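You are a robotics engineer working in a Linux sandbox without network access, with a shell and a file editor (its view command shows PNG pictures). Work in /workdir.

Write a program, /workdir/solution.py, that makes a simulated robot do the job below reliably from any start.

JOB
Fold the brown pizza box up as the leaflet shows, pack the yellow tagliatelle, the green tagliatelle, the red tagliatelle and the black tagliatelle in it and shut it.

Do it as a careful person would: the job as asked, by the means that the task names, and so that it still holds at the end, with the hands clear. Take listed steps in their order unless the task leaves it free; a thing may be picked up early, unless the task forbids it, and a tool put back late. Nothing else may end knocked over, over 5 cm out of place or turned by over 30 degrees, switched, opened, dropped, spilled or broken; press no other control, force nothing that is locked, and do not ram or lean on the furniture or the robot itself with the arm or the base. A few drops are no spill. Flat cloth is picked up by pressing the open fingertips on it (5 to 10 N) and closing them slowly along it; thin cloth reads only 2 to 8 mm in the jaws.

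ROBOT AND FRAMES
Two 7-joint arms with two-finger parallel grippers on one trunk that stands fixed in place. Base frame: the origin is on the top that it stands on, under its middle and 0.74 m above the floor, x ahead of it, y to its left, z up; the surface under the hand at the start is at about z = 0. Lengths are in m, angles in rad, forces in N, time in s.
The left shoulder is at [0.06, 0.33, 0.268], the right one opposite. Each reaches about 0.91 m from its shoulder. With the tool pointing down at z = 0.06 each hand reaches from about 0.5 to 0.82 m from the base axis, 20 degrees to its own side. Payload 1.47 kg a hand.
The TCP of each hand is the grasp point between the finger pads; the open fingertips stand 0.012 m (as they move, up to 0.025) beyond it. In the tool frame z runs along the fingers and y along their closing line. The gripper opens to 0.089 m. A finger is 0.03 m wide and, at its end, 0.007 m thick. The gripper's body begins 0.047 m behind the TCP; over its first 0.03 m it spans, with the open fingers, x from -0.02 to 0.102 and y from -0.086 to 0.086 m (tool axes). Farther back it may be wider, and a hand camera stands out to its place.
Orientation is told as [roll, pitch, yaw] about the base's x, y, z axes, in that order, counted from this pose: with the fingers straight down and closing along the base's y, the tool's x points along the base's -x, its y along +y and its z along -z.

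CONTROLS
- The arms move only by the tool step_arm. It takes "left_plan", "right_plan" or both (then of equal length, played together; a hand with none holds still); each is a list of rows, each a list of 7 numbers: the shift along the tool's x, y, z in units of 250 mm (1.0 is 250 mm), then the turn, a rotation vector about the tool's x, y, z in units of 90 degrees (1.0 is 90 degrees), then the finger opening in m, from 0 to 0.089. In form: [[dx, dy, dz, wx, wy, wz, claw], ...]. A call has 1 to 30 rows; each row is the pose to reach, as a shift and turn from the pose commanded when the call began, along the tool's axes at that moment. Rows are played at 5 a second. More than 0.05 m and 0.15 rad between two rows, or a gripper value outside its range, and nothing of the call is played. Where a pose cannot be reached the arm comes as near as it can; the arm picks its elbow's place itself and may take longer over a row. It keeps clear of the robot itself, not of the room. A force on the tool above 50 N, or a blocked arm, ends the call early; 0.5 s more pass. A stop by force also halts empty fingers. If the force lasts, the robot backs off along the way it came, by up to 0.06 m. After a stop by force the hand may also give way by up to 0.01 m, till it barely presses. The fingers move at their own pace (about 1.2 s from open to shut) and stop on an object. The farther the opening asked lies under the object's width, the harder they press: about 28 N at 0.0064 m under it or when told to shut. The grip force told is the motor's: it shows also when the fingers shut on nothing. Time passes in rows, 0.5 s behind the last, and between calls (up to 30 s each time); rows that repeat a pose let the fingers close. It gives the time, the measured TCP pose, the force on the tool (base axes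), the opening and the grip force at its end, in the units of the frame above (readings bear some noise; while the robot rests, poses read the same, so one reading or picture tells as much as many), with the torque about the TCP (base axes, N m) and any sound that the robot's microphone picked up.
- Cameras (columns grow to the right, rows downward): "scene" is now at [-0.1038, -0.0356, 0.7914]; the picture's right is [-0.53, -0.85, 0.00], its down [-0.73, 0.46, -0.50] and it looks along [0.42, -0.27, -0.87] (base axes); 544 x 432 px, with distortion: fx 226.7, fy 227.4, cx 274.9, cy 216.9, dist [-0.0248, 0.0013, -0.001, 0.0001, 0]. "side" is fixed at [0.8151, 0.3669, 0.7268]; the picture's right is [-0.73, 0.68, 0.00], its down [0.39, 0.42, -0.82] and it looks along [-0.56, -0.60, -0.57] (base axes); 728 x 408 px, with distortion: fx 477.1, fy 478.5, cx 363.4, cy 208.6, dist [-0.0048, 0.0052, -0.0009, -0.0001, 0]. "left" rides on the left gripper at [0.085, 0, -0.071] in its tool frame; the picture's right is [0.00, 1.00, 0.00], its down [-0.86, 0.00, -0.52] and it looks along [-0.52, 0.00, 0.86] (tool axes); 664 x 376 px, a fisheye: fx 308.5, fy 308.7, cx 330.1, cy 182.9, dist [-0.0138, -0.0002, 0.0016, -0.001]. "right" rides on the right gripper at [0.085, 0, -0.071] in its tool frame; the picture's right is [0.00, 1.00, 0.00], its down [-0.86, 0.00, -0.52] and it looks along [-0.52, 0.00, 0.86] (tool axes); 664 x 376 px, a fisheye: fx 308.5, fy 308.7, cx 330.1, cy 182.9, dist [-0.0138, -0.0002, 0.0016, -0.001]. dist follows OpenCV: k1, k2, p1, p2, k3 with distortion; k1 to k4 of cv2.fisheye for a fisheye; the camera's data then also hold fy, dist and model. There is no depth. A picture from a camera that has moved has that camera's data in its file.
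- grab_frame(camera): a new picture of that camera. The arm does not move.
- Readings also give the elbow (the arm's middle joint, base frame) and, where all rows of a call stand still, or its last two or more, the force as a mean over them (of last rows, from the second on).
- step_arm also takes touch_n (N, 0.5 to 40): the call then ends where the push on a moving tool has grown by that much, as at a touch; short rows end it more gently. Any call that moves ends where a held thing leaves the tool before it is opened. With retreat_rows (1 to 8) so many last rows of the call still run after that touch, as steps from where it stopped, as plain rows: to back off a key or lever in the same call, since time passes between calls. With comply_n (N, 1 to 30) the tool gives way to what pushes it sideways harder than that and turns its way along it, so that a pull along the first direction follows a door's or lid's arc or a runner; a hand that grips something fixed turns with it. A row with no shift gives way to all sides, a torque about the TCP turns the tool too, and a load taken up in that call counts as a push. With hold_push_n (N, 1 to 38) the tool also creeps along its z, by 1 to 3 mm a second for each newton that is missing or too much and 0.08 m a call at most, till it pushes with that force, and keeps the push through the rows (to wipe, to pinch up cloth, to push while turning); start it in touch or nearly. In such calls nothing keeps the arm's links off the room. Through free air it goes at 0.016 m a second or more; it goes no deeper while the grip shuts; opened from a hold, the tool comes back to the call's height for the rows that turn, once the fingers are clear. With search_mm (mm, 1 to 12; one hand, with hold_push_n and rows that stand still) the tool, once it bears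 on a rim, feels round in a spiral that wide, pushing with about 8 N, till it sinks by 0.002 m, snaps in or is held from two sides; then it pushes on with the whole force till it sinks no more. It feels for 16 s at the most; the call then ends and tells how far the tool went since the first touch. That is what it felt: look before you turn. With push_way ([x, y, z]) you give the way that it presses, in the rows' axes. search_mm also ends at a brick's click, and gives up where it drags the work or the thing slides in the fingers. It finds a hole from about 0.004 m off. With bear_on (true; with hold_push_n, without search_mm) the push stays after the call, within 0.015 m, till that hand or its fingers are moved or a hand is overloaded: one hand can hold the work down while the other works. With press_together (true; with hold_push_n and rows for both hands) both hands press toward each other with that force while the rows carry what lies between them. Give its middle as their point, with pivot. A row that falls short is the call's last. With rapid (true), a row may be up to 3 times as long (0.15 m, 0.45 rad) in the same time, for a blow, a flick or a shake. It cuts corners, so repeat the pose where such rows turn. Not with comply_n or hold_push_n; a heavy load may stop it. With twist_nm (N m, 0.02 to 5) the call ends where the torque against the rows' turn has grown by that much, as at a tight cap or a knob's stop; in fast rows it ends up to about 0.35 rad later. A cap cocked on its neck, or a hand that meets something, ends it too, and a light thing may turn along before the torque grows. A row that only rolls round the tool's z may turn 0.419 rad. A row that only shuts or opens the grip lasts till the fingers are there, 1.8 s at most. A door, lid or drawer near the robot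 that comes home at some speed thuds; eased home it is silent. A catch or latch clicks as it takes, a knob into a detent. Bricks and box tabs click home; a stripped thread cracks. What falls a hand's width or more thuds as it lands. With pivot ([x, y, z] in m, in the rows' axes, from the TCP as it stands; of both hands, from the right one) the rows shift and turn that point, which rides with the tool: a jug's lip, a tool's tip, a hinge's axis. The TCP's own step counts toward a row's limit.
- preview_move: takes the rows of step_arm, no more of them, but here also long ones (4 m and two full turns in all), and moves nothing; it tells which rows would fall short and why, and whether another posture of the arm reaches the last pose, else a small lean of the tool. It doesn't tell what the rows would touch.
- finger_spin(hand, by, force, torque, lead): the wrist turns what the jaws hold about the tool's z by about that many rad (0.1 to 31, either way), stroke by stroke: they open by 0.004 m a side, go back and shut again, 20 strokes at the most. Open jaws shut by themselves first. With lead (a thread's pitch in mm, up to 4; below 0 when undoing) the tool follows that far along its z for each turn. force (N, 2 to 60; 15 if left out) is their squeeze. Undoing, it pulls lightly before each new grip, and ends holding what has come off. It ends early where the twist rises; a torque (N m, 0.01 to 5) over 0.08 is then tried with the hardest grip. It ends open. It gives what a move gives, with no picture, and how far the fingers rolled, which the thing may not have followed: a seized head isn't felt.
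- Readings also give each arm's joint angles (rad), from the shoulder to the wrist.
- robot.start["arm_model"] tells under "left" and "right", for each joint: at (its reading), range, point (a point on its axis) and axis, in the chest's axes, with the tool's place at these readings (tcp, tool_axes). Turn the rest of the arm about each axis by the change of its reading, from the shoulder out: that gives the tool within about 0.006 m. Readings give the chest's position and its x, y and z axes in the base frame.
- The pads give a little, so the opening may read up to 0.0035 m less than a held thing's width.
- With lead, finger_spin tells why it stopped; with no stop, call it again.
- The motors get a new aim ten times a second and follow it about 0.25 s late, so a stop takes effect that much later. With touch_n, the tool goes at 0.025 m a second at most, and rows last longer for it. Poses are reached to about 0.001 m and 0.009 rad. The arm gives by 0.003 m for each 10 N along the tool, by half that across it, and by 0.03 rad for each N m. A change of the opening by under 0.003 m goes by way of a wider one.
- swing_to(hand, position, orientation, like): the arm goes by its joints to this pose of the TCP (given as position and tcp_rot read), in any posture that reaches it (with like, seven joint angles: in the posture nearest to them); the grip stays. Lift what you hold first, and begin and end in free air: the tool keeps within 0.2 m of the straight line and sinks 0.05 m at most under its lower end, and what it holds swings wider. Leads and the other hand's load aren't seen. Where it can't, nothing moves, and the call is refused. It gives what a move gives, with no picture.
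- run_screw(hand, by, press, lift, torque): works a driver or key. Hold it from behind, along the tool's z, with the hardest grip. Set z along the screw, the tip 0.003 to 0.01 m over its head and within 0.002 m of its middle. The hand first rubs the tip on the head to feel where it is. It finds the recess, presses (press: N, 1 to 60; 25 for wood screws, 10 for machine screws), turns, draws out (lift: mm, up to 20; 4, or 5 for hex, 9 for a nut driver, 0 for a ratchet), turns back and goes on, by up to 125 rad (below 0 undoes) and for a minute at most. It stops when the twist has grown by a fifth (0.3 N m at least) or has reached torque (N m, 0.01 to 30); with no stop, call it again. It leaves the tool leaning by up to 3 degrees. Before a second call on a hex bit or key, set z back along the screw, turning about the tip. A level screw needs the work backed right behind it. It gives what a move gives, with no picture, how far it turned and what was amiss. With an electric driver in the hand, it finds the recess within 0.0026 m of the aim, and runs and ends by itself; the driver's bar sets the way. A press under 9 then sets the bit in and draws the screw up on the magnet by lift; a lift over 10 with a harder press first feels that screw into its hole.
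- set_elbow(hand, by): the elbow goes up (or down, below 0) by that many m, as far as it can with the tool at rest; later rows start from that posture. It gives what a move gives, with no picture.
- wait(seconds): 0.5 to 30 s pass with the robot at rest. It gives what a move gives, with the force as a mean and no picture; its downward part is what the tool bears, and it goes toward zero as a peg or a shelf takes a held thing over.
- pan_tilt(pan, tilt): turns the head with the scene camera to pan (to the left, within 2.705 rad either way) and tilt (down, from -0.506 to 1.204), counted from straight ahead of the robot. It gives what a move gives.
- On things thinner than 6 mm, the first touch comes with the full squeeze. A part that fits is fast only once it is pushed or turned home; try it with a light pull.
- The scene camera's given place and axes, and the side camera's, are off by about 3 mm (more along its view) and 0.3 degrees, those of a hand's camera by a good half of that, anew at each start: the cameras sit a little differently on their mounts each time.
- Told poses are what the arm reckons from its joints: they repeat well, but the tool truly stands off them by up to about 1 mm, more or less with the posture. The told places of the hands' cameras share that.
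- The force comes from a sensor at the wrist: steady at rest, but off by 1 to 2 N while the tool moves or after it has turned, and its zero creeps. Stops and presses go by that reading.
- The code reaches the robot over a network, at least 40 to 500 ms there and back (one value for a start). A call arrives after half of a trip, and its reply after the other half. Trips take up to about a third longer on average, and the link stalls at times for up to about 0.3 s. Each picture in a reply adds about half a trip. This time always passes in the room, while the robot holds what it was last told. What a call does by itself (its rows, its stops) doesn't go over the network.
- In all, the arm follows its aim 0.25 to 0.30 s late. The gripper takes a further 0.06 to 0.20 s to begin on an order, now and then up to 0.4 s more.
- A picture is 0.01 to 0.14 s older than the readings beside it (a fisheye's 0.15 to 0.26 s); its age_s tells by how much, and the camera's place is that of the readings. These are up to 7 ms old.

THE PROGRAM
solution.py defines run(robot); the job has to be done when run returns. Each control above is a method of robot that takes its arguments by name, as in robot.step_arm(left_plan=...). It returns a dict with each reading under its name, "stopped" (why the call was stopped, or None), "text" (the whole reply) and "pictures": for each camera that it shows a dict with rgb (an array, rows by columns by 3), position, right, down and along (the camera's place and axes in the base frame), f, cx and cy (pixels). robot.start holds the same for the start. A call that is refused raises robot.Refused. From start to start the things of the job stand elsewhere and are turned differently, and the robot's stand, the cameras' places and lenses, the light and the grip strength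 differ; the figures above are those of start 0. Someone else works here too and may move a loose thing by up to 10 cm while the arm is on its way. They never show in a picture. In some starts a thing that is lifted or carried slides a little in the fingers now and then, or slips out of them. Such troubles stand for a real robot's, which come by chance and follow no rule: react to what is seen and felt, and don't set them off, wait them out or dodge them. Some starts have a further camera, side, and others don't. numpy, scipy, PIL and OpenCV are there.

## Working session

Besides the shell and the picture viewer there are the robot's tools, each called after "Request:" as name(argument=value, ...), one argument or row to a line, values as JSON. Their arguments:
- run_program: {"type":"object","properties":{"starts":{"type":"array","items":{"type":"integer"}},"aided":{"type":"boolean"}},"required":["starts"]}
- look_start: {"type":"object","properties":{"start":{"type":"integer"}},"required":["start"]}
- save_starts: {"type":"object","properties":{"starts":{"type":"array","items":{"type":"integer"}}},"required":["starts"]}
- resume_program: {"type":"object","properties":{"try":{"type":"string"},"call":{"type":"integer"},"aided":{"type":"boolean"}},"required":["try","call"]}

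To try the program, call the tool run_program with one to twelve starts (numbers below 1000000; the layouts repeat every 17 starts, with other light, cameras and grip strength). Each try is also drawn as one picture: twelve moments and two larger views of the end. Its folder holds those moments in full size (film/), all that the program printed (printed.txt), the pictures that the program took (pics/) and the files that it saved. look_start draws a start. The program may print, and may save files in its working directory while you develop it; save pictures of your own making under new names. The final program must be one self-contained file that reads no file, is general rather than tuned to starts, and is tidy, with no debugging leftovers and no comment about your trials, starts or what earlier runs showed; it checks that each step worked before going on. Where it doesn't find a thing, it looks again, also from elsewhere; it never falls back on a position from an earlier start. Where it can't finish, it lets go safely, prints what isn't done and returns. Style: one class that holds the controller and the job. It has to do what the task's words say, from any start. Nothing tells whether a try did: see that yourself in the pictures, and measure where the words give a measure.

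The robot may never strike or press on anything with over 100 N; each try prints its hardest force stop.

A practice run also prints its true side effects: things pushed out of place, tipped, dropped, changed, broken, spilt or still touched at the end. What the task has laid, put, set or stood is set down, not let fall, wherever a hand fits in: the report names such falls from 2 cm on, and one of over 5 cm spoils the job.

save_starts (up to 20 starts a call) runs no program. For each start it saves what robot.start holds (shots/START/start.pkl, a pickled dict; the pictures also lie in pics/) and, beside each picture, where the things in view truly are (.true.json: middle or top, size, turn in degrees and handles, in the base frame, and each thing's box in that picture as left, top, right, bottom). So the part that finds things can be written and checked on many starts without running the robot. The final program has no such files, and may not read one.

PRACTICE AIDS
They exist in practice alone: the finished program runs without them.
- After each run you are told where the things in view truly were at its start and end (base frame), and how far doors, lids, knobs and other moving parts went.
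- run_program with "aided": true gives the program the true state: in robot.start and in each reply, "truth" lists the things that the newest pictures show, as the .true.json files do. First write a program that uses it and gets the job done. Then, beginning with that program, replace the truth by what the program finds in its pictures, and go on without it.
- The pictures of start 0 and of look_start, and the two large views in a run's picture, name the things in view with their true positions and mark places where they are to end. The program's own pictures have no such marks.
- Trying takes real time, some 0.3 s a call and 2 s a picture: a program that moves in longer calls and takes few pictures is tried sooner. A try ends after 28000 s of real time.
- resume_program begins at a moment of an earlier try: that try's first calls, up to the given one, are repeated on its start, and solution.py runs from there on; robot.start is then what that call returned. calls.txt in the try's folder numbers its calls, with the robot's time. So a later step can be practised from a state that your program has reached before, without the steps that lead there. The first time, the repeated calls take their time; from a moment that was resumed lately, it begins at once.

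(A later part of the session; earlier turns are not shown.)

```bash
cd /workdir; cat src/d_place.py src/g_run.py
```

```text
    # ---- finding room for the box ----

    def sweep_cost(self, places, task):
        """The cost of the card's passing near the room, and of the fingers' passing near loose things."""
        places = np.asarray(places)
        rot, shift = inverse(turn(Z, places[..., 2])), places[..., None, :] * [1, 1, 0]
        gap = self.room_gap(task.sweep @ rot + shift, 0.0)
        tips = np.array([stroke[1][0] for stroke in task.strokes[::3]])
        loose = sample(self.clutter, tips @ rot + shift).min(-1) - 0.015
        return np.where(gap > 0.002, 0.4 * crowding(gap) + 0.5 * crowding(np.maximum(loose, -0.01)), np.inf)

    def rough_costs(self, places, task):
        """A quick estimate of what a task costs at each of many places."""
        def reach(paths):
            spine = np.array([[[p + rot[:, 2] * depth for depth in (0.01, -0.08, -0.27)]
                               for p, rot, _ in (path[k] for k in np.linspace(1, len(path) - 1, 4).astype(int))]
                              for path in paths])
            spine = spine[np.unique((spine[:, :, 2] / 0.05).round().reshape(len(spine), -1), axis=0, return_index=True)[1]]
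            spine = spine[::len(spine) // 16 + 1]
            points = (spine.reshape(-1, 3) @ inverse(turn(Z, places[:, 2])) + places[:, None] * [1, 1, 0]).reshape(-1, *spine.shape)
            gap = self.room_gap(points, np.array([0.02, 0.055, 0.06])).min(2)
            costs = {}
            for hand, arm in self.arms.items():
                way = points[..., 2, :2] - arm["point"][0, :2]
                stretch = np.interp(np.linalg.norm(way, axis=-1), [0.13, 0.19, 0.27, 0.34, 0.6, 0.66, 0.72],
                                    [6, 1.4, 0.9, 0.2, 0.3, 1, 6])
                cost = stretch.max(2) + crowding(gap) + 3 * (gap < 0)
                costs[hand] = cost.min(1), points[np.arange(len(places)), cost.argmin(1), :, 2, 1].mean(1)
            return costs

        work, hold, *sequels = (reach(paths) for paths in (task.strokes, task.holds, *task.sequels))
        totals = []
        for hand, leftward in zip(HANDS, (1, -1)):
            crossing = np.maximum(0, 0.08 - leftward * (work[hand][1] - hold[OTHER[hand]][1]))
            totals.append(work[hand][0] + hold[OTHER[hand]][0] + 6 * crossing
                          + sum(0.6 * sequel[player][0] for sequel, player in zip(sequels, (hand, OTHER[hand]))))
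        return np.minimum(*totals) + self.sweep_cost(places, task)

    def chart(self, turns):
        """A grid of places for the box (yaw, x, y), and for each how much the card there is in something's way."""
        loose = np.min([self.clutter, leaflet_distance(self.leaflet, MAP), self.wall_distance(MAP)], 0)
        inside, fixed = self.table_margin(MAP), self.fixed_distance(MAP + 0.02 * Z)
        nuisance = (loose < 0.002) + 0.015 * (fixed < 0) + 0.003 * (inside < 0)
        offset = ((self.place[:2] - MAP[0, 0, :2]) / CELL).round().astype(int) % 2
        cells = np.s_[offset[0]::2, offset[1]::2]
        places, hits, gaps = [], [], []
        for yaw in self.place[2] + 2 * np.pi * np.arange(turns) / turns:
            whole, standing = np.zeros((2, 81, 81), np.uint8)
            for outline in outlines((0, 0, yaw), self.folds).values():
                for shape in (whole, standing)[:1 + (outline[:, 2].max() > 0.015)]:
                    cv2.fillPoly(shape, [(16 * (outline[:, 1::-1] / CELL + 40)).round().astype(np.int32)], 1, shift=4)
            gap = cv2.erode(loose.astype("f4"), whole - cv2.erode(whole, None))
            gaps.append(np.minimum(gap, cv2.erode(fixed.astype("f4"), standing) if standing.any() else 1)[cells])
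            hits.append((cv2.filter2D(nuisance, -1, whole.astype(float)) + 5 * (inside < 0.07))[cells])
            places.append(MAP[cells] + yaw * Z)
        gaps, start = np.array(gaps), np.linalg.norm(places[0][..., :2] - self.place[:2], axis=-1).argmin()
        blocked = gaps < min(0.001, gaps.flat[start] - 0.001)
        return np.array(places), np.maximum(hits, 0) + 1.5 * np.clip(1 - gaps / 0.02, 0, 2) ** 2 + 200 * blocked

    def slide_paths(self, places, hits):
        """The effort of sliding the box to each charted place, and a function that gives the path to one."""
        node = np.arange(hits.size).reshape(hits.shape)
        start = np.linalg.norm(places[0, ..., :2] - self.place[:2], axis=-1).argmin()
        toll = np.maximum(hits - hits.flat[start], 0)
        pairs = [(node[:, :-1], node[:, 1:], 0.02), (node[:, :, :-1], node[:, :, 1:], 0.02), (node, np.roll(node, 1, 0), 0.035)]
        a, b, length = (np.concatenate([np.broadcast_to(pair[k], pair[0].shape).ravel() for pair in pairs]) for k in range(3))
        graph = sparse.csr_matrix((length * (1 + 3 * (toll.flat[a] + toll.flat[b])), (a, b)), (hits.size,) * 2)
        effort, before = sparse.csgraph.dijkstra(graph, False, start, True)

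        def straightened(cells):
            line = np.linspace(cells[0], cells[-1], len(cells))
            tolls = [ndimage.map_coordinates(toll, path.T, order=1, mode="grid-wrap").sum() for path in (line, cells)]
            if len(cells) < 3 or tolls[0] < 1.2 * tolls[1] + 0.5:
                return [cells[-1]]
            return straightened(cells[:len(cells) // 2 + 1]) + straightened(cells[len(cells) // 2:])

        def path_to(goal):
            nodes = [goal]
            while nodes[-1] != start:
                nodes.append(before[nodes[-1]])
            cells = np.array(np.unravel_index(nodes[::-1], hits.shape), float).T
            cells[:, 0] = np.unwrap(cells[:, 0], period=len(hits))
            corners = np.array(straightened(cells))
            steps = [2 * CELL, 2 * CELL, 2 * np.pi / len(hits)]
            return np.vstack([self.place, places[0, 0, 0] + corners[:, [1, 2, 0]] * steps])

        return effort, path_to

    def better_path(self, tasks, later, cost_here):
        """A path to a place where one of the tasks is easier than here, or None. Later tasks count a little."""
        places, hits = self.chart(36 if self.walls() else 1)
        effort, path_to = self.slide_paths(places, hits)
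        places, extra = places.reshape(-1, 3), (1.2 if self.walls() else 4) * effort + 0.5 * hits.ravel()
        near = np.flatnonzero(extra < extra.min() + 3)
        near = np.r_[effort.argmin(), np.random.default_rng(len(self.heard)).permutation(near)[:4000]]
        rough = np.array([self.rough_costs(places[near], task) for task in tasks])
        rest = np.minimum(rough, 4)
        extra = extra[near] + 0.5 * (rest.sum(0) - rest.min(0)) / max(len(tasks) - 1, 1) ** 0.5
        extra += sum(0.3 * np.minimum(self.rough_costs(places[near], task), 4) / len(later) ** 0.5 for task in later)
        score, found = rough.min(0) + extra, []
        for attempt in range(30):
            k = score.argmin()
            if score[k] == np.inf or attempt >= 8 and len(found) >= 4:
                break
            task = tasks[rough[:, k].argmin()]
            plans = self.duo_plans(places[near[k]], task) if k else []
            self.trace("candidate", places[near[k]] * [1, 1, 57.3], rough[:, k], extra[k], plans[0].cost if plans else None)
            if plans:
                found.append((plans[0].cost + extra[k], near[k], task, plans))
            apart = places[near] - places[near[k]]
            apart = np.hypot(np.linalg.norm(apart[:, :2], axis=1), 0.2 * wrap(apart[:, 2]))
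            score += 0.6 * np.exp(-(apart / 0.06) ** 2)
            score[k] = np.inf
        here, goal = self.place, None
        for cost, node, task, plans in sorted(found, key=lambda entry: entry[0])[:4]:
            self.place = places[node]
            if cost < cost_here + extra[0] - 0.7 and self.routable(task, plans, plans[0].cost + 0.5):
                goal = node
                break
        self.place = here
        return None if goal is None else path_to(goal)

    def make_room(self, names, later):
        """Moves the box till one of the named steps can be done well; gives that step, its task and its plans."""
        for attempt in range(8):
            tasks = [self.task(name, self.folds) for name in names]
            cost, choice = np.inf, None
            for k in np.argsort([self.rough_costs(self.place[None], task)[0] for task in tasks])[:2]:
                plans = self.routable(tasks[k], self.duo_plans(self.place, tasks[k]), cost)
                if plans:
                    cost, choice = plans[0].cost, (names[k], tasks[k], plans)
            self.trace("here", choice and choice[0], round(cost, 2))
            if cost < EASY + 0.6 * len(tasks[0].sequels) + 0.4 * attempt + 0.8 * (not self.walls()):
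                break
            folds = {**self.folds, **{key: angle for name in names for key, angle in RESTS[name].items()}}
            path = self.better_path(tasks, [self.task(name, folds) for name in later], cost)
            if path is None or not (self.slide if self.walls() else self.drag)(path):
                break
            self.look("moved")
            choice = None
        if choice is None:
            raise Hitch("there is no room to work on the box")
        return choice

    def walls(self):
        """Where the box can be taken hold of: points on its standing walls, each with the way outward."""
        grips = []
        for name, offsets in (("right side", (-0.05, 0, 0.05)), ("left side", (-0.05, 0, 0.05)), ("front wall", (0,)),
                              ("right lid wing", (0,)), ("left lid wing", (0,))):
            if self.folds[name] > 70 and ("lid" not in name or self.folds["back wall"] < 5):
                _, crease, out, _ = PANELS[name]
                point = crease - 0.0033 * out * (name == "front wall")
                grips += [(point * [1, 1, 0] + offset * np.cross(Z, out), out) for offset in offsets]
        return grips

    def slide(self, path):
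        """Takes the box by one of its standing walls and slides it as far along a path as one grip allows."""
        along = np.r_[0, np.cumsum(np.linalg.norm(np.diff(path, axis=0) * [1, 1, 0.2], axis=1))]
        depth, gap = (0.036, 0.03) if self.folds["back wall"] > 5 else (0.02, 0.044)
        grips = [(tip_pose(point + (depth + 0.015 * abs(np.sin(tilt))) * Z, upright(sign * out) @ turn(Y, tilt), 0.0), tilt)
                 for (point, out), sign, tilt in itertools.product(self.walls(), (1, -1), (0, -0.35, 0.35))]
        for share, limit in ((1, 2.2), (0.65, 2.5), (0.4, 3), (1, 5), (0.2, np.inf)):
            marks = np.linspace(0, share * along[-1], int(share * along[-1] / 0.015) + 2)
            places = np.transpose([np.interp(marks, along, column) for column in path.T])
            keys = places[np.linspace(0, len(places) - 1, 6).round().astype(int)]
            strokes = [[raised(placed(keys[0], (*shut[:2], gap)), 0.075), *(placed(key, shut) for key in keys),
                        raised(placed(keys[-1], (*shut[:2], gap)), 0.075)] for shut, _ in grips]
            room = np.array([box_gap(HOME, self.folds, hand_balls(*shut[:2], gap)[4:], HAND_RADII[4:]) for shut, _ in grips])
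            handicap = np.abs([tilt for _, tilt in grips]) - 100 * np.minimum(room + 0.005, 0)
            for plan in self.solo_plans(strokes, HANDS, handicap)[:3]:
                if plan.cost < limit and self.arrange(plan.goals, {plan.hand: gap}):
                    self.trace("slide", round(plan.cost, 2), plan.hand, share, places[-1] * [1, 1, 57.3], len(path) - 1)
                    if self.stayed("slide"):
                        self.pull(plan.hand, grips[plan.stroke][0], gap, places)
                    return True
        return False

    def pull(self, hand, shut, gap, places):
        self.move(hand, [placed(self.place, (*shut[:2], gap))], step=0.025)
        self.grip(hand, 0.0)
        if self.now[hand + "_opening"] < 0.0008:
            raise Hitch("the fingers missed the wall")
        error, fading = self.place - places[0], np.linspace(1, 0, len(places))[:, None]
        self.move(hand, [placed(place, shut) for place in (places + error * fading)[1:]], step=0.02, turn_step=0.1)
        self.place = places[-1].copy()
        self.grip(hand, gap)
        self.shift(hand, 0.075 * Z)

    def drag(self, path):
        """Presses the fingertips on the flat blank and draws it along the first leg of a path."""
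        way = (path[1] - path[0]) * [1, 1, 0]
        way *= min(1, 0.13 / np.linalg.norm(way))
        stride = way * DRAG_SLIP + 0.008 * unit(way)
        holds = self.hold_strokes([(0, 0), (0, 0.06), (0, 0.12), (0, 0.2)], -Y, self.folds, leans=(0,), sides=(-0.3, 0, 0.3))
        strokes = [[placed(self.place + share * stride, pose) for share, pose in ((0, over), (0, touch), (1, touch), (1, over))]
                   for over, touch in holds]
        for plan in self.solo_plans(strokes, HANDS, [3 * abs(touch[0][1] - 0.06) for _, touch in holds])[:4]:
            if self.arrange(plan.goals, {plan.hand: 0.0}):
                self.trace("drag", round(plan.cost, 2), plan.hand, (self.place + way) * [1, 1, 57.3])
                if self.stayed("drag"):
                    self.press(plan.hand, holds[plan.stroke], -22 * Z)
                    self.shift(plan.hand, stride, step=0.006)
                    self.place = self.place + way
                    self.shift(plan.hand, 0.012 * Z, step=0.006)
                    self.shift(plan.hand, 0.085 * Z)
                return True
        return False

    def stayed(self, tag):
        """Looks once more from where the hands hover; tells whether the box is still where it was planned for."""
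        before = self.place.copy()
        self.look("before " + tag)
        return np.linalg.norm((self.place - before) * [1, 1, 0.3]) < 0.015

    # ---- the job ----

    def is_folded(self, name):
        return all(self.folds[key] > angle - SLACK[key.split()[-1]] for key, angle in RESTS[name].items())

    def took(self, name):
        """Looks whether a step has taken, and more thoroughly if it seems not to or if it is the last one."""
        self.look("after")
        if name == "lid" or not self.is_folded(name):
            self.inspect()
        if not self.is_folded(name):
            return False
        self.folds.update(RESTS[name])
        self.touched = set()
        return True

    def fold(self, names, later):
        """Does the steps of one stage, the handiest first, and does again those that didn't take."""
        for _ in range(len(names) + 6):
            try:
                name, task, plans = self.make_room([name for name in names if name not in self.done], later)
                if self.do_step(name, task, plans) and self.took(name):
                    self.done.append(name)
            except Hitch as hitch:
                self.log("HITCH", hitch)
                self.retreat()
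                self.inspect()
            if set(names) <= set(self.done):
                return
        raise Hitch("could not fold the " + " and the ".join(name for name in names if name not in self.done))

    def pack(self, colour):
        """Sets a nest down in the box; one that fell or that lies badly is taken up again."""
        if colour not in self.nests:
            self.seek_nest(colour, self.views("scene"))
        for _ in range(8):
            try:
                self.put(colour, *self.pick(colour))
                set_down = True
            except Hitch as hitch:
                self.log("HITCH", hitch)
                self.retreat()
                set_down = False
            self.seek_nest(colour, self.look("packed"))
            if set_down and np.abs(seen_from(self.place, self.nests[colour])).max() < 0.055:
                self.done.append(colour)
                return
        raise Hitch(f"could not pack the {colour} tagliatelle")

    def run(self):
        try:
            self.survey()
            for names, later in zip(STAGES[:-1], STAGES[1:]):
                self.fold(names, later)
            self.make_room(STAGES[-1], ())
            for colour in NEST_SPOTS:
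                self.pack(colour)
            self.fold(STAGES[-1], ())
            print("The box is folded, packed and shut.")
        except Hitch as hitch:
            self.retreat()
            print(f"Not finished: {hitch}.")
```

```bash
cd /workdir; sed -n 1,290p src/e_act.py
```

```text
    # ---- holding the box down ----

    def hold_strokes(self, points, away_from, folds, height=CARD, leans=(0.0, 0.3), sides=(0.0,)):
        """Ways to press the shut fingertips on one of the points."""
        touches = []
        for point in points:
            point = np.array([*point, height])
            away = unit((point - away_from) * [1, 1, 0])
            for lean, side, yaw in itertools.product(leans, sides, np.arange(6) * np.pi / 3):
                rot = turn(np.cross(Z, away), lean) @ turn(away, side) @ upright(turn(Z, yaw) @ away)
                touches.append(tip_pose(point + Z * (np.abs(rot[2, :2]) @ [0.013, 0.006]), rot, 0.0))
        balls = hand_balls(*(np.array(column) for column in zip(*touches)))
        clear = box_gap(HOME, folds, balls[:, 2:], HAND_RADII[2:]) > 0.003
        return [[raised(touch, 0.085), touch] for touch, good in zip(touches, clear) if good]

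    def press(self, hand, hold, push):
        """Presses on the box with the given push (box frame)."""
        touch, wanted = placed(self.place, hold[1]), -turn(Z, self.place[2]) @ push
        self.move(hand, [raised(touch, 0.008)])
        landing = self.tip(hand)
        self.move(hand, [raised(touch, push[2] / 7000)], step=0.007)
        for _ in range(5):
            error = self.force(hand) - wanted
            if np.linalg.norm(error) < max(0.13 * np.linalg.norm(wanted), 3):
                break
            self.shift(hand, np.clip(error / 3000, -0.005, 0.005))
        self.trace("press", hand, self.force(hand), 1000 * (self.tip(hand) - landing))
        if self.force(hand)[2] < wanted[2] / 2:
            raise Hitch("the holding hand found nothing to press on")
        slip = (self.tip(hand) - landing) * [1, 1, 0]
        self.place = self.place + slip * max(0, 1 - 0.001 / max(np.linalg.norm(slip), 1e-6))

    def ease(self, hand):
        """Takes back the push of a holding hand, without rubbing it over the card."""
        rest = self.pose(hand)
        self.move(hand, [raised((rest[0], *self.aim[hand][1:]), -0.002)])

    def let_go(self, hand):
        self.ease(hand)
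        self.move(hand, [raised(self.aim[hand], 0.006), raised(self.aim[hand], 0.088)])

    # ---- the steps' tasks ----

    def task(self, name, folds):
        """The choices for one step, on a box that is folded as given."""
        kind = {"inner wall": self.roll_task, "back wall": self.lift_task, "lid": self.shut_task}
        strokes, holds, push, *more = kind.get(name, self.ear_task if "ear" in name else self.flap_task)(name, folds)
        passed = {"back wall": 90} if name in ("back wall", "lid") else RESTS[name]
        stages = [{**folds, **{key: share * angle for key, angle in passed.items()}} for share in (0.3, 0.6, 1)]
        sweep = np.vstack([subdivided(outline, 0.05) for stage in stages for outline in outlines(HOME, stage).values()])
        sweep = sweep[sweep[:, 2] > 0.02]
        return Task(strokes, holds, push, sweep[np.unique((sweep / 0.035).round(), axis=0, return_index=True)[1]], *more)

    def do_step(self, name, task, plans):
        """Presses the box down with one hand and does the step with the other; tells whether it came to that."""
        for plan in plans[:4]:
            if self.arrange(plan.goals, {plan.hand: task.strokes[plan.stroke][0][2], OTHER[plan.hand]: 0.0}):
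                break
        else:
            raise Hitch("the arms found no way to the box")
        self.trace("STEP", name, round(plan.cost, 2), plan.hand, plan.stroke, task.holds[plan.hold][1][0])
        if not self.stayed(name):
            return False
        self.press(OTHER[plan.hand], task.holds[plan.hold], task.push)
        self.touched = set(RESTS[name]) | ({PANELS[name][0]} if "ear" in name else set())
        self.bent |= self.touched
        kind = {"inner wall": self.roll_front, "back wall": self.raise_lid, "lid": self.shut_lid}
        kind.get(name, self.fold_ear if "ear" in name else self.fold_flap)(name, plan, task)
        self.folds.update(RESTS[name])
        return True

    def play(self, hand, poses, **options):
        """Plays poses that are given in the box frame."""
        self.move(hand, [placed(self.place, pose) for pose in poses], **options)

    # ---- sides, wings and the lid's flap ----

    def edge_stroke(self, crease, out, face, path):
        """A hand's poses for a path (outward from a crease, up) of the lower edge of one of its faces."""
        kind, sign, tilt = face
        if kind == "pad":
            rot, gap, offset = turn(np.cross(out, Z), -0.04) @ upright(sign * out), WIDE, [0, sign * WIDE / 2, 0]
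        else:
            rot, gap = turn(np.cross(out, Z), 0.015) @ upright(sign * np.cross(Z, out)), 0.0
            offset = [sign * 0.015, 0, 0]
        rot, corner = turn(out, tilt) @ rot, (0.015 if kind == "pad" else 0.007) * abs(np.sin(tilt))
        return [tip_pose(crease + u * out + (z + corner) * Z - rot @ offset, rot, gap) for u, z in path]

    def push_path(self, name):
        """A flap's length, and the path of a finger's edge that pushes it over once it is a little raised."""
        _, crease, out, outline = PANELS[name]
        length = ((outline - crease) @ out).max()
        path = [(length * np.cos(t) + CARD / 2 * np.sin(t), max(0.003, length * np.sin(t) - 0.017 + 0.004 * t))
                for t in np.radians(np.linspace(25, 80, 5))]
        grip = length - 0.012
        for t in np.radians(np.linspace(92, BENDS[name.split()[-1]][0], 5)):
            path.append((grip * np.cos(t) + CARD / 2 * np.sin(t), CARD / 2 + grip * np.sin(t) - CARD / 2 * np.cos(t)))
        return length, path

    def flap_options(self, name):
        """Where along a flap, and with which face, a hand may push it."""
        _, crease, out, _ = PANELS[name]
        offsets = (-0.03, 0, 0.03) if "wing" in name else (-0.05, -0.025, 0, 0.025, 0.05)
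        return [(crease * [1, 1, 0] + offset * np.cross(Z, out), out, face) for offset in offsets
                for face in itertools.product(("pad", "rim"), (1, -1), FLAP_TILTS)]

    def flap_task(self, name, folds):
        _, crease, out, _ = PANELS[name]
        (length, path), options, along = self.push_path(name), self.flap_options(name), np.cross(Z, out)
        sketch = [(length + 0.008, 0.09), (length + 0.008, 0), path[2], path[5], path[7], path[-1], (path[-1][0], 0.09)]
        if name == "lid flap":
            depths = (0.16,)
        else:
            side, part = name.split(" ", 1)
            depths = (0.14, 0.2) if folds[f"{OTHER[side]} {part}"] < 10 else (0.11, 0.14)
        holds = self.hold_strokes([(crease - depth * out + offset * along)[:2] for depth in depths
                                   for offset in (-0.06, -0.03, 0, 0.03, 0.06)], crease, folds, sides=(0, -0.3, 0.3))
        tips = np.array([p + rot[:, 2] * fingertip(0) for _, (p, rot, _) in holds])
        slant = np.array([abs(rot[:, 2] @ along) for _, (_, rot, _) in holds])
        handicap = [(((tips - point) @ along) / 0.06) ** 2 + slant + 2.5 * abs(face[2]) for point, _, face in options]
        return [self.edge_stroke(*option, sketch) for option in options], holds, 7 * out - HOLD_FORCE * Z, np.array(handicap)

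    def pry(self, hand, option, length, preload=17):
        """Feels for a flat flap's edge, pushes hard against it and carries it up by friction."""
        def follow_edge(points, **options):
            self.play(hand, self.edge_stroke(*option, points), **options)

        way = turn(Z, self.place[2]) @ option[1]
        follow_edge([(length + 0.011, z) for z in (0.012, 0.005, 0.002, 0.001, 0.0002, -0.0005, -0.0012)])
        floor = (self.pose(hand)[0] - self.edge_stroke(*option, [(length, 0)])[0][0])[2]
        low, reach = floor - 0.0008, length - 0.004
        self.trace("floor", round(floor, 4), self.force(hand))
        follow_edge([(length + 0.001, low), (reach, low)], step=0.006)
        for _ in range(4):
            short = preload - self.force(hand) @ way
            if short < 5:
                break
            reach -= min(0.005, short / 2800)
            follow_edge([(reach, low)])
        give = (self.pose(hand)[0] - self.aim[hand][0]) @ way
        shift = reach + give - length
        radius = length - give - max(0, preload - self.force(hand) @ way) / 2800
        self.trace("pry floor %.1f shift %.1f force %.0f" % (floor * 1000, shift * 1000, self.force(hand) @ way))
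        if self.force(hand) @ way < 5:
            raise Hitch("the finger missed the card's edge")
        self.place = self.place + shift * way
        follow_edge([(radius * np.cos(t), floor + CARD / 2 * (1 - np.cos(t)) + radius * np.sin(t))
                     for t in np.radians([3, 8, 15, 24, 34, 45, 55])])

    def fold_flap(self, name, plan, _):
        hand, (length, path), (crease, out, face) = plan.hand, self.push_path(name), self.flap_options(name)[plan.stroke]
        approach = [(length + 0.008, 0.012), (length + 0.004, 0.004)]
        if self.folds[name] < 18:
            self.pry(hand, (crease, out, face), length)
            approach = [(length + 0.006) * np.array([np.cos(t), np.sin(t)]) for t in np.radians([55, 40, 25])] + approach
        self.play(hand, self.edge_stroke(crease, out, face, approach))
        self.play(hand, self.edge_stroke(crease, out, face, path))
        self.wait(DWELL)
        self.peek("bent", hand)
        self.play(hand, self.edge_stroke(crease, out, face, [(path[-1][0] + 0.012, 0.06), (path[-1][0] + 0.02, 0.09)]))
        self.let_go(OTHER[hand])
        for ear in PANELS:
            if PANELS[ear][0] == name:
                self.folds[ear] = -11.0
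                self.bent.add(ear)

    # ---- ears ----

    def ear_stroke(self, name, folds, yaw):
        """A shut hand's sweep that turns an ear inward about its upright crease."""
        side, crease, out, _ = PANELS[name]
        rot, shift = panel_frames(HOME, folds)[side]
        up, inward = rot @ PANELS[side][2], rot @ Z
        foot = rot @ (PANELS[side][1] + crease * Y) + shift + 0.016 * up
        tool = turn(up, yaw) @ np.column_stack([np.cross(out, -up), out, -up])
        poses = []
        for t, clear in [(np.radians(-20), 0.008)] + [(t, 0) for t in np.radians(np.linspace(0, BENDS["ear"][0], 9))]:
            along, normal = out * np.cos(t) + inward * np.sin(t), inward * np.cos(t) - out * np.sin(t)
            corner = tool[:, :2] @ (np.tanh(6 * normal @ tool[:, :2]) * [0.015, 0.011])
            poses.append(tip_pose(foot + 0.038 * along - (CARD / 2 + clear) * normal - corner, tool, 0.0))
        last = poses[-1][0] - 0.012 * normal
        return [(poses[0][0] + 0.07 * up, tool, 0.0), *poses, (last + 0.012 * up, tool, 0.0), (last + 0.07 * up, tool, 0.0)]

    def nudge_stroke(self, name, tool):
        """A shut hand's push that sets the side wall upright next to one of its ears."""
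        side, crease, _, _ = PANELS[name]
        out = PANELS[side][2]
        rot = upright(unit(tool[:, 1] * [1, 1, 0]))
        corner = np.abs(out @ rot[:, :2]) @ [0.015, 0.007]
        wall = PANELS[side][1] * X + 0.6 * crease * Y + (corner + CARD / 2) * out
        return [tip_pose(wall + u * out + z * Z, rot, 0.0)
                for u, z in [(0.024, 0.08), (0.024, 0.038), (-0.001, 0.038), (0.012, 0.042), (0.012, 0.09)]]

    def ear_task(self, name, folds):
        side, crease, _, _ = PANELS[name]
        strokes = [self.ear_stroke(name, folds, yaw) for yaw in np.arange(8) * np.pi / 4]
        if any(folds[ear] > 45 for ear, panel in PANELS.items() if panel[0] == side and ear != name):
            strokes = [stroke + self.nudge_stroke(name, stroke[0][1]) for stroke in strokes]
        points = [(x, y) for x in (-0.055, 0, 0.055) for y in (-0.06, 0, 0.06) if np.hypot(x - crease[0], y - crease[1]) > 0.15]
        return strokes, self.hold_strokes(points, crease, folds, leans=(0, 0.35)), -15 * Z

    def fold_ear(self, name, plan, task):
        hand, stroke = plan.hand, task.strokes[plan.stroke]
        self.play(hand, stroke[1:11], step=0.025)
        self.peek("bent", hand)
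        self.play(hand, stroke[11:], step=0.025)
        self.let_go(OTHER[hand])

    # ---- the front wall ----

    def roll_stroke(self, sign, tilt, path):
        """A hand's poses for a path of its inner fingertip: outward from the front crease, up, lean, opening (mm)."""
        poses = []
        for u, z, lean, gap in path:
            rot = turn(X, np.radians(lean)) @ upright(sign * Y) @ turn(Y, tilt)
            corner = 0.015 * np.sign(tilt) * rot[:, 0] * [0, 1, 1]
            poses.append(tip_pose(corner + [0, -0.0965 - u / 1000, z / 1000], rot, gap / 1000, sign))
        return poses

    def straddle(self, front, top, inner, low):
        """Where the fingertips stand that hold the front's three creases at these angles (see roll_stroke)."""
        ways = [np.array([np.cos(t), np.sin(t)]) for t in np.radians(np.cumsum([front, top, inner]))]
        normals = [np.array([way[1], -way[0]]) for way in ways]
        outer = [0, 1.5] + low * ways[0] + 1.5 * normals[0]
        tip = [0, 1.5] + 53.6 * ways[0] + 6.6 * ways[1] + 35 * ways[2] + 1.5 * normals[2]
        lean = max(np.arctan2(tip[1] - outer[1], outer[0] - tip[0]), 0)
        gap = (outer - tip) @ normals[0] / (normals[0] @ [np.cos(lean), -np.sin(lean)])
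        return (*tip, np.degrees(lean), gap)

    def roll_paths(self, sign, tilt):
        """The poses that curl the front over, straddle it, tuck the inner wall in and lean the palm on the wall's top."""
        curl = [(122, 25, 0, 0), (118, 4, 0, 0), (106, 16, 0, 0), (98, 42, 0, 0), (80, 63, 0, 0), (54, 79, 0, 0),
                (26, 83, 0, 0), (4, 78, 0, 0), (-12, 70, 0, 0)]
        catch = [(-13, 70, 0, 22), (-14, 70, 0, 44), *[(-15, 69, 2, 64)] * 4, (-16, 68, 12, 64), (-19, 66, 26, 64),
                 self.straddle(80, 13, 82, 44)]
        tuck = [self.straddle(*state) for state in [
            (90, 12, 78, 44), (90, 15, 90, 38), (90, 35, 90, 26), (90, 55, 90, 20), (90, 75, 90, 20)]]
        tuck += [(-8, 22, 0, 9), (-3.3, 22, 0, 0)]
        rot = upright(sign * Y)
        lean = [tip_pose([0, -0.0932, z] + rot[:, 0] * x, rot @ turn(Y, max(tilt, np.radians(angle))), 0.012)
                for x, z, angle in [(0.01, 0.028, 20), (0.03, 0.03, 45), (0.03, 0.022, 45)]]
        return [self.roll_stroke(sign, tilt, path) for path in (curl, catch, tuck)] + [lean]

    def roll_task(self, name, folds):
        strokes = []
        for sign, tilt in ROLL_GRIPS:
            curl, catch, tuck, lean = self.roll_paths(sign, tilt)
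            start = self.edge_stroke(FRONT_EDGE, -Y, ("pad", -sign, 0), [(FRONT_FLAP + 0.008, z) for z in (0.09, 0)])
            strokes.append([*start, curl[5], catch[-2], tuck[-1], lean[0], lean[-1], raised(lean[-1], 0.08)])
        holds = self.hold_strokes([(x, 0.072) for x in (-0.02, 0, 0.02)], FRONT_EDGE, folds, sides=(0, -0.3, 0.3))
        handicap = np.add.outer([2 * abs(tilt) for _, tilt in ROLL_GRIPS], [abs(touch[1][0, 2]) for _, touch in holds])
        return strokes, holds, -7 * Y - HOLD_FORCE * Z, handicap

    def roll_front(self, name, plan, _):
        hand, (sign, tilt) = plan.hand, ROLL_GRIPS[plan.stroke]
        option, (curl, catch, tuck, lean) = (FRONT_EDGE, -Y, ("pad", -sign, 0)), self.roll_paths(sign, tilt)
        if sum(self.folds[part] for part in RESTS[name]) < 18:
            self.pry(hand, option, FRONT_FLAP)
            around = [(FRONT_FLAP + 0.008) * np.array([np.cos(t), np.sin(t)]) for t in np.radians([55, 40])]
            self.play(hand, self.edge_stroke(*option, around + [(FRONT_FLAP + 0.02, 0.04)]))
            self.play(hand, self.roll_stroke(sign, tilt, [(70, 65, 0, 89), (100, 65, 0, 0), (122, 65, 0, 0)]))
        else:
            self.play(hand, self.roll_stroke(sign, tilt, [(122, 110, 0, 0)]))
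        if self.folds["front wall"] > 5 or self.folds["inner wall"] > 60:
            lift = [(122, 25, 0, 0), (100, 3, 0, 0), (55, 3, 0, 0), (42, 14, 0, 0), (25, 30, 0, 0), (8, 38, 0, 0), (90, 45, 0, 0)]
            self.play(hand, self.roll_stroke(sign, tilt, lift), step=0.012)
            curl = curl[4:]
        for path in (curl, catch):
            self.play(hand, path, step=0.015, turn_step=0.1)
            self.peek("roll", hand)
        self.heard = ""
        self.play(hand, tuck + tuck[-1:] * 2, step=0.005, turn_step=0.04)
        self.peek("roll", hand)
        if self.now[hand + "_opening"] > 0.028:
            raise Hitch("a finger caught on the front wall")
        self.ease(OTHER[hand])
        self.play(hand, lean, step=0.008, turn_step=0.1)
        clicked = any(self.push_home(hand) for _ in range(3))
        self.grip(hand, 0.03)
        self.shift(hand, 0.085 * Z)
        self.let_go(OTHER[hand])
        if clicked:
            self.touched = set()

    def push_home(self, hand):
        """Pinches the double wall and bears down on it, giving way sideways; tells whether its tabs clicked."""
        self.grip(hand, 0.0)
        self.grip(hand, 0.007)
        self.trace("pinch", self.now[hand + "_opening"], self.force(hand))
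```

```bash
cd /workdir; sed -n 290,530p src/e_act.py; cat dev/aid.py
```

```text
        self.trace("pinch", self.now[hand + "_opening"], self.force(hand))
        for _ in range(14):
            if "click" in self.heard:
                break
            force = self.force(hand)
            self.shift(hand, np.clip(force * [1, 1, 0] / 6000, -0.002, 0.002) - min(0.003, (44 - force[2]) / 3500) * Z)
        self.peek("click" if "click" in self.heard else "NO CLICK", hand)
        self.shift(hand, 0.012 * Z, step=0.006)
        return "click" in self.heard

    # ---- the lid ----

    def lift_task(self, name, folds):
        frames, strokes = panel_frames(HOME, {**folds, "back wall": 0, "lid": 0}), []
        hinge, start = PANELS["back wall"][1], np.clip(folds["back wall"], 0, 40)
        for side, lean, sign in itertools.product(HANDS, (0.45, 0.62, 0.8), (1, -1)):
            (rot, shift), (_, crease, out, _) = frames[side + " lid wing"], PANELS[side + " lid wing"]
            up, inward = rot @ out, rot @ Z
            tool = turn(inward, lean * np.sign(out[0])) @ np.column_stack([np.cross(sign * inward, -up), sign * inward, -up])
            p = tip_pose(rot @ (crease + (0.01 + 0.015 * np.sin(lean)) * out - 0.045 * Y) + shift, tool, 0.0)[0]
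            arc = [(hinge + spin @ (p - hinge), spin @ tool, 0.0) for spin in turn(X, np.radians(np.linspace(start, 88, 13)))]
            (p0, r0, _), (p1, r1, _) = arc[0], arc[-1]
            if box_gap(HOME, {**folds, "back wall": 0}, hand_balls(p, tool, 0.04)[6:], HAND_RADII[6:]) > 0.003:
                strokes.append([(p0 + 0.07 * Z, r0, 0.04), (p0, r0, 0.04), *arc, (p1 - 0.045 * Y + 0.02 * Z, r1, 0.04)])
        points = [(x, -0.02) for x in (-0.04, 0, 0.04)]
        return strokes, self.hold_strokes(points, 0.3 * Y, {**folds, "back wall": 90}, CARD, (0.1, 0.4), (0, -0.45, 0.45)), -25 * Z

    def raise_lid(self, name, plan, task):
        hand, stroke = plan.hand, task.strokes[plan.stroke]
        self.play(hand, stroke[1:2])
        self.grip(hand, 0.0)
        if self.now[hand + "_opening"] < 0.0008:
            raise Hitch("the fingers missed the lid")
        self.play(hand, stroke[3:-1], step=0.025)
        self.wait(DWELL)
        self.peek("lifted", "scene")
        self.grip(hand, 0.04)
        self.play(hand, stroke[-1:])
        self.let_go(OTHER[hand])

    def lid_point(self, rise, along):
        """The point on the lid's outside, so far from its hinge, when it stands by rise (degrees) over the box."""
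        return PANELS["back wall"][1] + 0.0532 * Z + turn(X, np.radians(180 - rise)) @ [0, along, -CARD / 2]

    def sweep_stroke(self, yaw, side):
        """A shut hand's sweep that takes the leaning lid from behind and brings it over the box."""
        def touching(point, normal, lean):
            rot = turn(X, -lean) @ turn(Y, side) @ upright(turn(Z, yaw) @ X)
            return tip_pose(point + rot[:, :2] @ (np.tanh(6 * normal @ rot[:, :2]) * [0.015, 0.007]), rot, 0.0)

        stroke = []
        for t in np.radians([20, 20, 32, 45, 60, 75, 88]):
            corner, slant = PANELS["back wall"][1] + turn(X, t) @ [0, 0.2365, -CARD / 2], max(0.6 * (0.9 - t), 0)
            stroke.append(touching(corner + turn(X, -slant) @ [0, 0.012 * (not stroke), -0.022], Y, slant))
        for rise, along in zip(np.linspace(78, 35, 5), np.linspace(0.155, 0.08, 5)):
            stroke.append(touching(self.lid_point(rise, along), turn(X, np.radians(90 - rise)) @ Y, 0.25 * (78 - rise) / 43))
        return [raised(stroke[0], 0.13), *stroke]

    def tuck_stroke(self, sign, tilt):
        """An open hand's poses, one fingertip on the lid, while the other one tucks the flap in."""
        stroke = []
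        for rise, along, lean, gap in [(35, 0.166, 9, WIDE), (26, 0.166, 12, WIDE), (17, 0.167, 14, WIDE),
                                       (17, 0.167, 14, 0.052), (17, 0.15, 14, 0.052), (17, 0.13, 14, 0.052),
                                       (13, 0.131, 17, 0.052), (10.5, 0.134, 19, 0.052), (10, 0.145, 10, 0.07),
                                       (8, 0.16, 5, WIDE), (-1.5, 0.16, 5, WIDE)]:
            rot = turn(X, np.radians(lean)) @ upright(sign * Y) @ turn(Y, tilt)
            stroke.append(tip_pose(self.lid_point(rise, along) + 0.015 * np.sign(tilt) * rot[:, 0], rot, gap, sign))
        return [raised(stroke[0], 0.04), *stroke]

    def stop_stroke(self, sign, lean):
        """An open hand's poses that stand its fingers behind the back wall."""
        rot = turn(X, -lean) @ upright(sign * X)
        stop = tip_pose([0, 0.0985 + 0.015 * np.cos(lean), 0.032], rot, 0.07)
        back = (stop[0] + 0.025 * Y, rot, 0.07)
        return [raised(back, 0.07), back, stop]

    def shut_task(self, name, folds):
        strokes = [self.sweep_stroke(yaw, side) for yaw in np.arange(8) * np.pi / 4 for side in (-0.5, -0.25, 0, 0.25, 0.5)]
        holds = self.hold_strokes([(0, -0.0935)], 0.05 * Y, {**folds, **LID_SWEPT, "lid flap": 62}, WALL_HEIGHT,
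                                  (0.55, 0.75), (-0.35, 0, 0.35))
        stops = [self.stop_stroke(sign, lean) for sign in (1, -1) for lean in (0.2, 0.45, 0.7)]
        tucks = [self.tuck_stroke(sign, tilt) for sign in (1, -1) for tilt in np.linspace(-0.5, 0.5, 5)]
        return strokes, holds, -18 * Z, 0.0, (stops, tucks)

    def turn_for(self, hand, strokes, shared, start, other):
        """A stroke, and the swings to it from the start posture, past the other arm, which stays for its first few poses."""
        ways = self.postures(hand, [[placed(self.place, pose) for pose in stroke] for stroke in strokes], 30)
        if ways:
            still = self.balls(OTHER[hand], other, self.aim[OTHER[hand]][2])
            gaps = self.pair_gaps(hand, [way.balls[:shared * len(still)] for way in ways], [still])[:, 0]
            costs = np.where(gaps > 0, [way.cost + 0.2 * np.abs(way.posture - start).max() for way in ways] + crowding(gaps), np.inf)
            for rounds, k in itertools.product((1, 4), np.argsort(costs)[:min(5, (gaps > 0).sum())]):
                route = self.route(hand, start, ways[k].posture, other, rounds)
                if route:
                    return strokes[ways[k].stroke], route
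        raise Hitch(f"the {hand} hand found no way past the other one")

    def take_turn(self, hand, strokes, shared):
        """Brings one hand to the start of one of the strokes while the other one holds the lid."""
        stroke, route = self.turn_for(hand, strokes, shared, self.joints(hand), self.joints(OTHER[hand]))
        self.trace("turn", hand, len(route))
        if not self.arrange({hand: route[-1]}, {hand: stroke[0][2]}, [(hand, q) for q in route]):
            raise Hitch(f"the {hand} arm was stopped")
        return stroke

    def shut_exits(self, sweep, hold):
        """Where the rear hand goes from the end of its sweep, and the front one from its hold."""
        (p, rot, _), (touch, axes, _) = sweep[-1], hold[-1]
        return [(p + [0, 0.08, 0.02], rot, 0.0)], [raised(hold[-1], 0.005), (touch + 0.005 * Z - 0.05 * axes[:, 2], axes, 0.0)]

    def can_shut(self, task, plan):
        """Tells whether both hands will find their ways through the later moves of shutting the lid."""
        def after(hand, q, poses):
            for pose in poses:
                q = follow(self.arms[hand], q, *placed(self.place, pose)[:2])
            return q

        rear, front, folds = plan.hand, OTHER[plan.hand], self.folds
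        sweep, (stops, tucks) = task.strokes[plan.stroke], task.sequels
        rear_exit, front_exit = self.shut_exits(sweep, task.holds[plan.hold])
        swept, self.folds = after(rear, plan.goals[rear], sweep), {**folds, **LID_SWEPT}
        try:
            tuck, route = self.turn_for(front, tucks, 2, after(front, plan.goals[front], front_exit), swept)
            self.folds.update(LID_LOW)
            self.turn_for(rear, stops, 3, after(rear, swept, rear_exit), after(front, route[-1], tuck[:4]))
        except Hitch:
            return False
        finally:
            self.folds = folds
        return True

    def shut_lid(self, name, plan, task):
        rear, front, (stops, tucks) = plan.hand, OTHER[plan.hand], task.sequels
        rear_exit, front_exit = self.shut_exits(task.strokes[plan.stroke], task.holds[plan.hold])
        self.play(rear, task.strokes[plan.stroke][1:], step=0.02)
        self.folds.update(LID_SWEPT)
        self.peek("swept", rear)
        self.ease(front)
        self.play(front, front_exit)
        tuck = self.take_turn(front, tucks, 2)
        self.play(front, tuck[1:3], step=0.02)
        self.play(rear, rear_exit)
        self.play(front, tuck[3:4], step=0.02)
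        self.folds.update(LID_LOW)
        stop = self.take_turn(rear, stops, 3)
        self.play(rear, stop[1:], step=0.02)
        self.peek("stop", rear)
        self.play(front, tuck[4:7], step=0.008)
        self.peek("tucked", front)
        self.play(front, tuck[7:], step=0.008)
        self.peek("home", front)
        self.shift(front, 0.08 * Z)
        self.play(rear, stop[1::-1])

    # ---- the nests ----

    def nest_grasps(self, foot, tilt, gap):
        """Ways down to a nest that stands at the foot point, for a hand that leans by tilt."""
        strokes = []
        for yaw in np.arange(12) * np.pi / 6:
            rot = upright(turn(Z, yaw) @ X) @ turn(Y, tilt)
            p = tip_pose(foot + (0.005 + 0.015 * abs(np.sin(tilt))) * Z + rot[:, 2] * [1, 1, 0] * 0.004, rot, 0.055)[0]
            strokes.append([(p + 0.1 * Z, rot, gap), (p, rot, gap)])
        return strokes

    def put_choices(self, colour, tilt):
        """The strokes that set a nest down on its spot in the box, and the handicap of each."""
        strokes = self.nest_grasps(standing(np.array([*NEST_SPOTS[colour], CARD]), self.place), tilt, NEST_GRIP)
        balls = np.array([hand_balls(*down[:2], 0.066) for _, down in strokes])
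        return strokes, self.tightness(colour, balls, 0.012)

    def tightness(self, colour, balls, allowance=0.0):
        """The cost of each hand's balls being near the box's walls, the other nests or other things on the table."""
        gap = box_gap(self.place, self.folds, balls[:, 2:], HAND_RADII[2:])
        others = [(foot, NEST_RADIUS - allowance) for other, foot in self.nests.items() if other != colour]
        for foot, radius in others + [(point, CELL) for point in self.odds]:
            gap = np.minimum(gap, (np.linalg.norm(balls - foot - 0.014 * Z, axis=-1) - HAND_RADII).min(1) - radius)
        return 80 * np.maximum(0.008 - gap, 0)

    def pick(self, colour):
        """Takes a nest up; gives the hand that holds it and that hand's tilt."""
        plans = []
        for hand, tilt in itertools.product(HANDS, (0, -0.3, 0.3, -0.55, 0.55)):
            strokes = self.nest_grasps(self.nests[colour], tilt, 0.078)
            picks = self.solo_plans(strokes, (hand,), self.tightness(colour, np.array([hand_balls(*down) for _, down in strokes])))[:2]
            puts, handicap = self.put_choices(colour, tilt)
            for put in self.postures(hand, puts, 1, handicap) if picks else ():
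                plans += [(plan.cost + put.cost + 0.5 * abs(tilt), tilt, plan) for plan in picks]
        for cost, tilt, plan in sorted(plans, key=lambda entry: entry[0])[:5]:
            if self.arrange(plan.goals, {plan.hand: 0.078}):
                break
        else:
            raise Hitch("no hand gets at it")
        self.trace("pick", colour, round(cost, 2), plan.hand, tilt)
        hand, planned = plan.hand, self.nests[colour]
        if not self.find_nest(colour, self.views(hand)) or np.linalg.norm(self.nests[colour] - planned) > 0.025:
            raise Hitch("it is not where it was")
        over, down = self.nest_grasps(self.nests[colour], tilt, 0.078)[plan.stroke]
        self.move(hand, [over, raised(down, 0.04)], step=0.03)
        if not self.try_move(hand, [down], step=0.01, touch_n=6):
            if self.pose(hand)[0][2] > down[0][2] + BOARD:
                raise Hitch("a finger came down on something")
            self.shift(hand, 0.005 * Z)
        self.grip(hand, NEST_GRIP)
        self.trace("grasp", self.now[hand + "_opening"], self.now[hand + "_grasp_force"], self.force(hand))
        self.shift(hand, 0.1 * Z, step=0.025)
        return hand, tilt

    def holds_nest(self, hand):
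        return self.now[hand + "_grasp_force"] > 2 and self.now[hand + "_opening"] > NEST_GRIP + 0.001

    def put(self, colour, hand, tilt):
        for _ in range(3):
            strokes, handicap = self.put_choices(colour, tilt)
            plan = next((plan for plan in self.solo_plans(strokes, (hand,), handicap)[:4]
                         if self.holds_nest(hand) and self.arrange(plan.goals, {})), None)
            if not self.holds_nest(hand):
                raise Hitch("it slipped out of the fingers")
            if plan is not None and self.stayed("put"):
                break
        else:
            raise Hitch("the arm found no way to the box")
        over, down = self.put_choices(colour, tilt)[0][plan.stroke]
        self.move(hand, [over, raised(down, 0.03)], step=0.03)
        self.try_move(hand, [raised(down, -0.002)], step=0.01, touch_n=4)
        self.trace("put", round(plan.cost, 2), "over %.1f" % (1000 * (self.pose(hand)[0] - down[0])[2]), self.force(hand), self.now[hand + "_opening"])
        held = self.holds_nest(hand)
        self.nests[colour] = self.tip(hand) * [1, 1, 0] + CARD * Z
        self.grip(hand, 0.064)
        self.shift(hand, 0.1 * Z)
        if not held:
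            raise Hitch("it slipped out of the fingers")


import time,pickle,json
np.set_printoptions(linewidth=200,suppress=True,precision=3)
def short(n): return ''.join(w[0] for w in n.split()).upper()
class Dev(PizzaBoxJob):
    """Logging and the truth beside the job."""
    verbose=False; record=True; loud=False
    def __init__(s,robot):
        if 'arm_model' not in robot.start: robot.start['arm_model']=ARM_MODEL
        super().__init__(robot)
        s.known={}; s.tfolds=dict(s.folds); s.tplace=None; s.t0=time.time(); s.shots=0; s.fake=type(robot).__name__=='Fake'; s.last={}
        s.digest(robot.start.get('truth',[]))
    def log(s,*a,when=True):
        if not when: return
        if s.fake or s.loud: print('%.0f'%s.now['clock'],*a)
        else: open('trace.txt','a').write(' '.join(map(str,('%.0f !'%s.now['clock'],)+a))+'\n')
    def trace(s,*a):
        if s.verbose: s.log('  ',*a)
        elif not s.fake: open('trace.txt','a').write(' '.join(map(str,('%.0f'%s.now['clock'],)+a))+'\n')
    def digest(s,truth):
        d={t['name']:t for t in truth}; s.known.update(d)
        for k,t in d.items():
            if 'now' in t: s.tfolds[k[16:]]=t['now']
        if 'brown pizza box' in d:
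            b=d['brown pizza box']; o=np.array(b['centre'][:2]); yaw=np.radians(b['yaw']); num=den=0
            fr=panel_frames((0,0,0),s.tfolds)
            for k,t in d.items():
                n=k[16:]
                if 'pivot' in t and n in('lid flap','lid','wall top','back wall','front wall'):
                    R,sh=fr[n]; m=(R@PANELS[n][1]+sh)[:2]; v=np.array(t['pivot'][:2])-o; w=m@m
                    if w>0.005: num+=w*np.clip(wrap(np.arctan2(v[1],v[0])-np.arctan2(m[1],m[0])-yaw),-0.012,0.012); den+=w
            yaw+=num/(den+0.005)
            if s.tplace is not None: yaw=s.tplace[2]+wrap(yaw-s.tplace[2])
            s.tplace=np.array([*o,yaw])
        return d
    def snap(s,cams):
        pics={}; truth=[]
        for c in cams:
            r=s.robot.grab_frame(camera=c); truth+=r.get('truth',[]); pics.update(r.get('pictures',{}))
        s.digest(truth); return pics,truth
    def changes(s):
        out=' '.join('%s=%.0f'%(short(k),v) for k,v in s.tfolds.items() if abs(v-s.last.get(k,0))>1.6)
        s.last.update({k:v for k,v in s.tfolds.items() if abs(v-s.last.get(k,0))>1.6}); return out
    def peek(s,tag,cam):
        if s.fake or 'truth' not in s.robot.start: return
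        s.snap((cam,)); s.trace(' ',tag,s.changes(),'F',s.force(cam).round() if cam in HANDS else '')
    def state(s):
        return dict(q={h:s.joints(h).tolist() for h in HANDS},gap={h:s.aim[h][2] for h in HANDS},place=np.array(s.place).tolist(),folds=dict(s.folds),leaflet=np.array(s.leaflet).tolist(),table=np.array(s.table).tolist(),
                    nests={k:list(v) for k,v in s.nests.items()},tplace=np.array(s.tplace).tolist(),tfolds=dict(s.tfolds),clock=s.now['clock'],known=s.known)
class Seeing(Dev):
    """The real thing; the truth, if there is any, is only logged."""
    def __init__(s,robot):
        super().__init__(robot); s.aided='truth' in robot.start; s.recent=[]; s.errs=[]
    def shot(s,camera,picture=None):
        if picture is None:
            r=s.robot.grab_frame(camera=camera); s.digest(r.get('truth',[])); picture=r['pictures'][camera]
        out=super().shot(camera,picture); s.recent.append((camera,{**picture,'rgb':cv2.imencode('.png',picture['rgb'])[1]},np.packbits(out[2])))
        return out
    def belief(s):
        return pickle.loads(pickle.dumps({k:getattr(s,k) for k in KEEP}))
    def fit_box(s,views):
        before=s.belief(); sd=super().fit_box(views); s.sd=sd*[1000,1000,57.3]; s.before=before; return sd
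    def dump(s,tag,n):
        if s.record: pickle.dump(dict(tag=tag,shots=s.recent[-n:],before=s.before,after=s.belief(),now={k:v for k,v in s.now.items() if k not in('pictures','truth')},tplace=s.tplace,tfolds=dict(s.tfolds),known=s.known),open('look%03d.pkl'%s.shots,'wb'))
        s.recent=s.recent[-3:]; s.shots+=1
        d=(s.place-s.before['place'])*[1000,1000,57.3]; moved='moved %s'%d.round(1) if np.abs(d*[1,1,4]).max()>(6 if tag.startswith('before') else 14) and tag!='survey' else ''
        if s.aided:
            e=np.r_[seen_from(s.tplace,s.place*[1,1,0])[:2]*1000,np.degrees(wrap(s.place[2]-s.tplace[2]))]; s.errs.append(e)
            bad=' '.join('%s %.0f/%.0f'%(short(k),v,s.tfolds[k]) for k,v in s.folds.items() if abs(v-s.tfolds[k])>(20 if 'ear' in k else 8))
            err='ERR %s'%e.round(1) if np.abs(e*[1,1,4]).max()>3.5 else ''; ch=s.changes()
        else:
            bad=err=''; s.tfolds=dict(s.folds); ch=s.changes() if not tag.startswith('before') else ''
        (s.log if bad or err or moved or tag=='inspect' else s.trace)(' look',s.shots-1,tag,ch,moved,err,bad and 'BAD '+bad)
    def survey(s):
        super().survey(); s.dump('survey',len(s.recent))
    def look(s,tag,views=()):
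        out=super().look(tag,views); s.dump(tag,len(out)+(tag=='inspect')); return out
    def find_nest(s,colour,views):
        ok=super().find_nest(colour,views); t=s.known.get(colour+' tagliatelle')
        if ok and t:
            e=1000*(s.nests[colour]-[*t['centre'][:2],t['foot_top_z'][0]]); (s.log if np.abs(e).max()>5 else s.trace)('nest error',colour,e.round())
        s.log('NEST NOT FOUND',colour,when=not ok)
        if s.record and len(views)==1: pickle.dump(dict(colour=colour,shots=s.recent[-1:],before=s.belief(),known=s.known),open('nest%03d_%d.pkl'%(s.shots,s.now['clock']),'wb'))
        return ok
KEEP=('place','folds','leaflet','table','clutter','odds','nests','tints','mounts','mount_doubt','bent','touched','done')
class Aided(Dev):
    """For dry runs: no pictures."""
    def survey(s):
        k=s.known; y=k['leaflet']['yaw']
        s.table=np.array([0.168,-0.037,np.radians(45.6),0.345,0.6] if y>-60 else [0.29,0.17 if k['leaflet']['centre'][1]>0.1 else -0.13,0,0.35,0.6])
        s.leaflet=np.array([*k['leaflet']['centre'][:2],np.radians(y)]); s.map_room(); s.place=s.tplace.copy(); s.odds=np.zeros((0,3))
        s.nests={c:np.array([*k[c+' tagliatelle']['centre'][:2],k[c+' tagliatelle']['foot_top_z'][0]]) for c in NEST_SPOTS}
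        d=np.full(MAP.shape[:2],1.0)
        for n,t in k.items():
            if n in('pasta board','crumb tray') or 'tagliatelle' in n:
                l=np.abs(seen_from([*t['centre'][:2],np.radians(t['yaw'])],MAP)[...,:2])-np.array(t['size'][:2])/2
                d=np.minimum(d,np.linalg.norm(np.maximum(l,0),axis=-1))
        s.clutter=d
    def look(s,tag,views=()): return []
    def views(s,*c): return []
    def find_nest(s,c,views): return True
    def put(s,c,hand,tilt):
        super().put(c,hand,tilt); s.nests[c]=standing(np.array([*NEST_SPOTS[c],CARD]),s.place)
```

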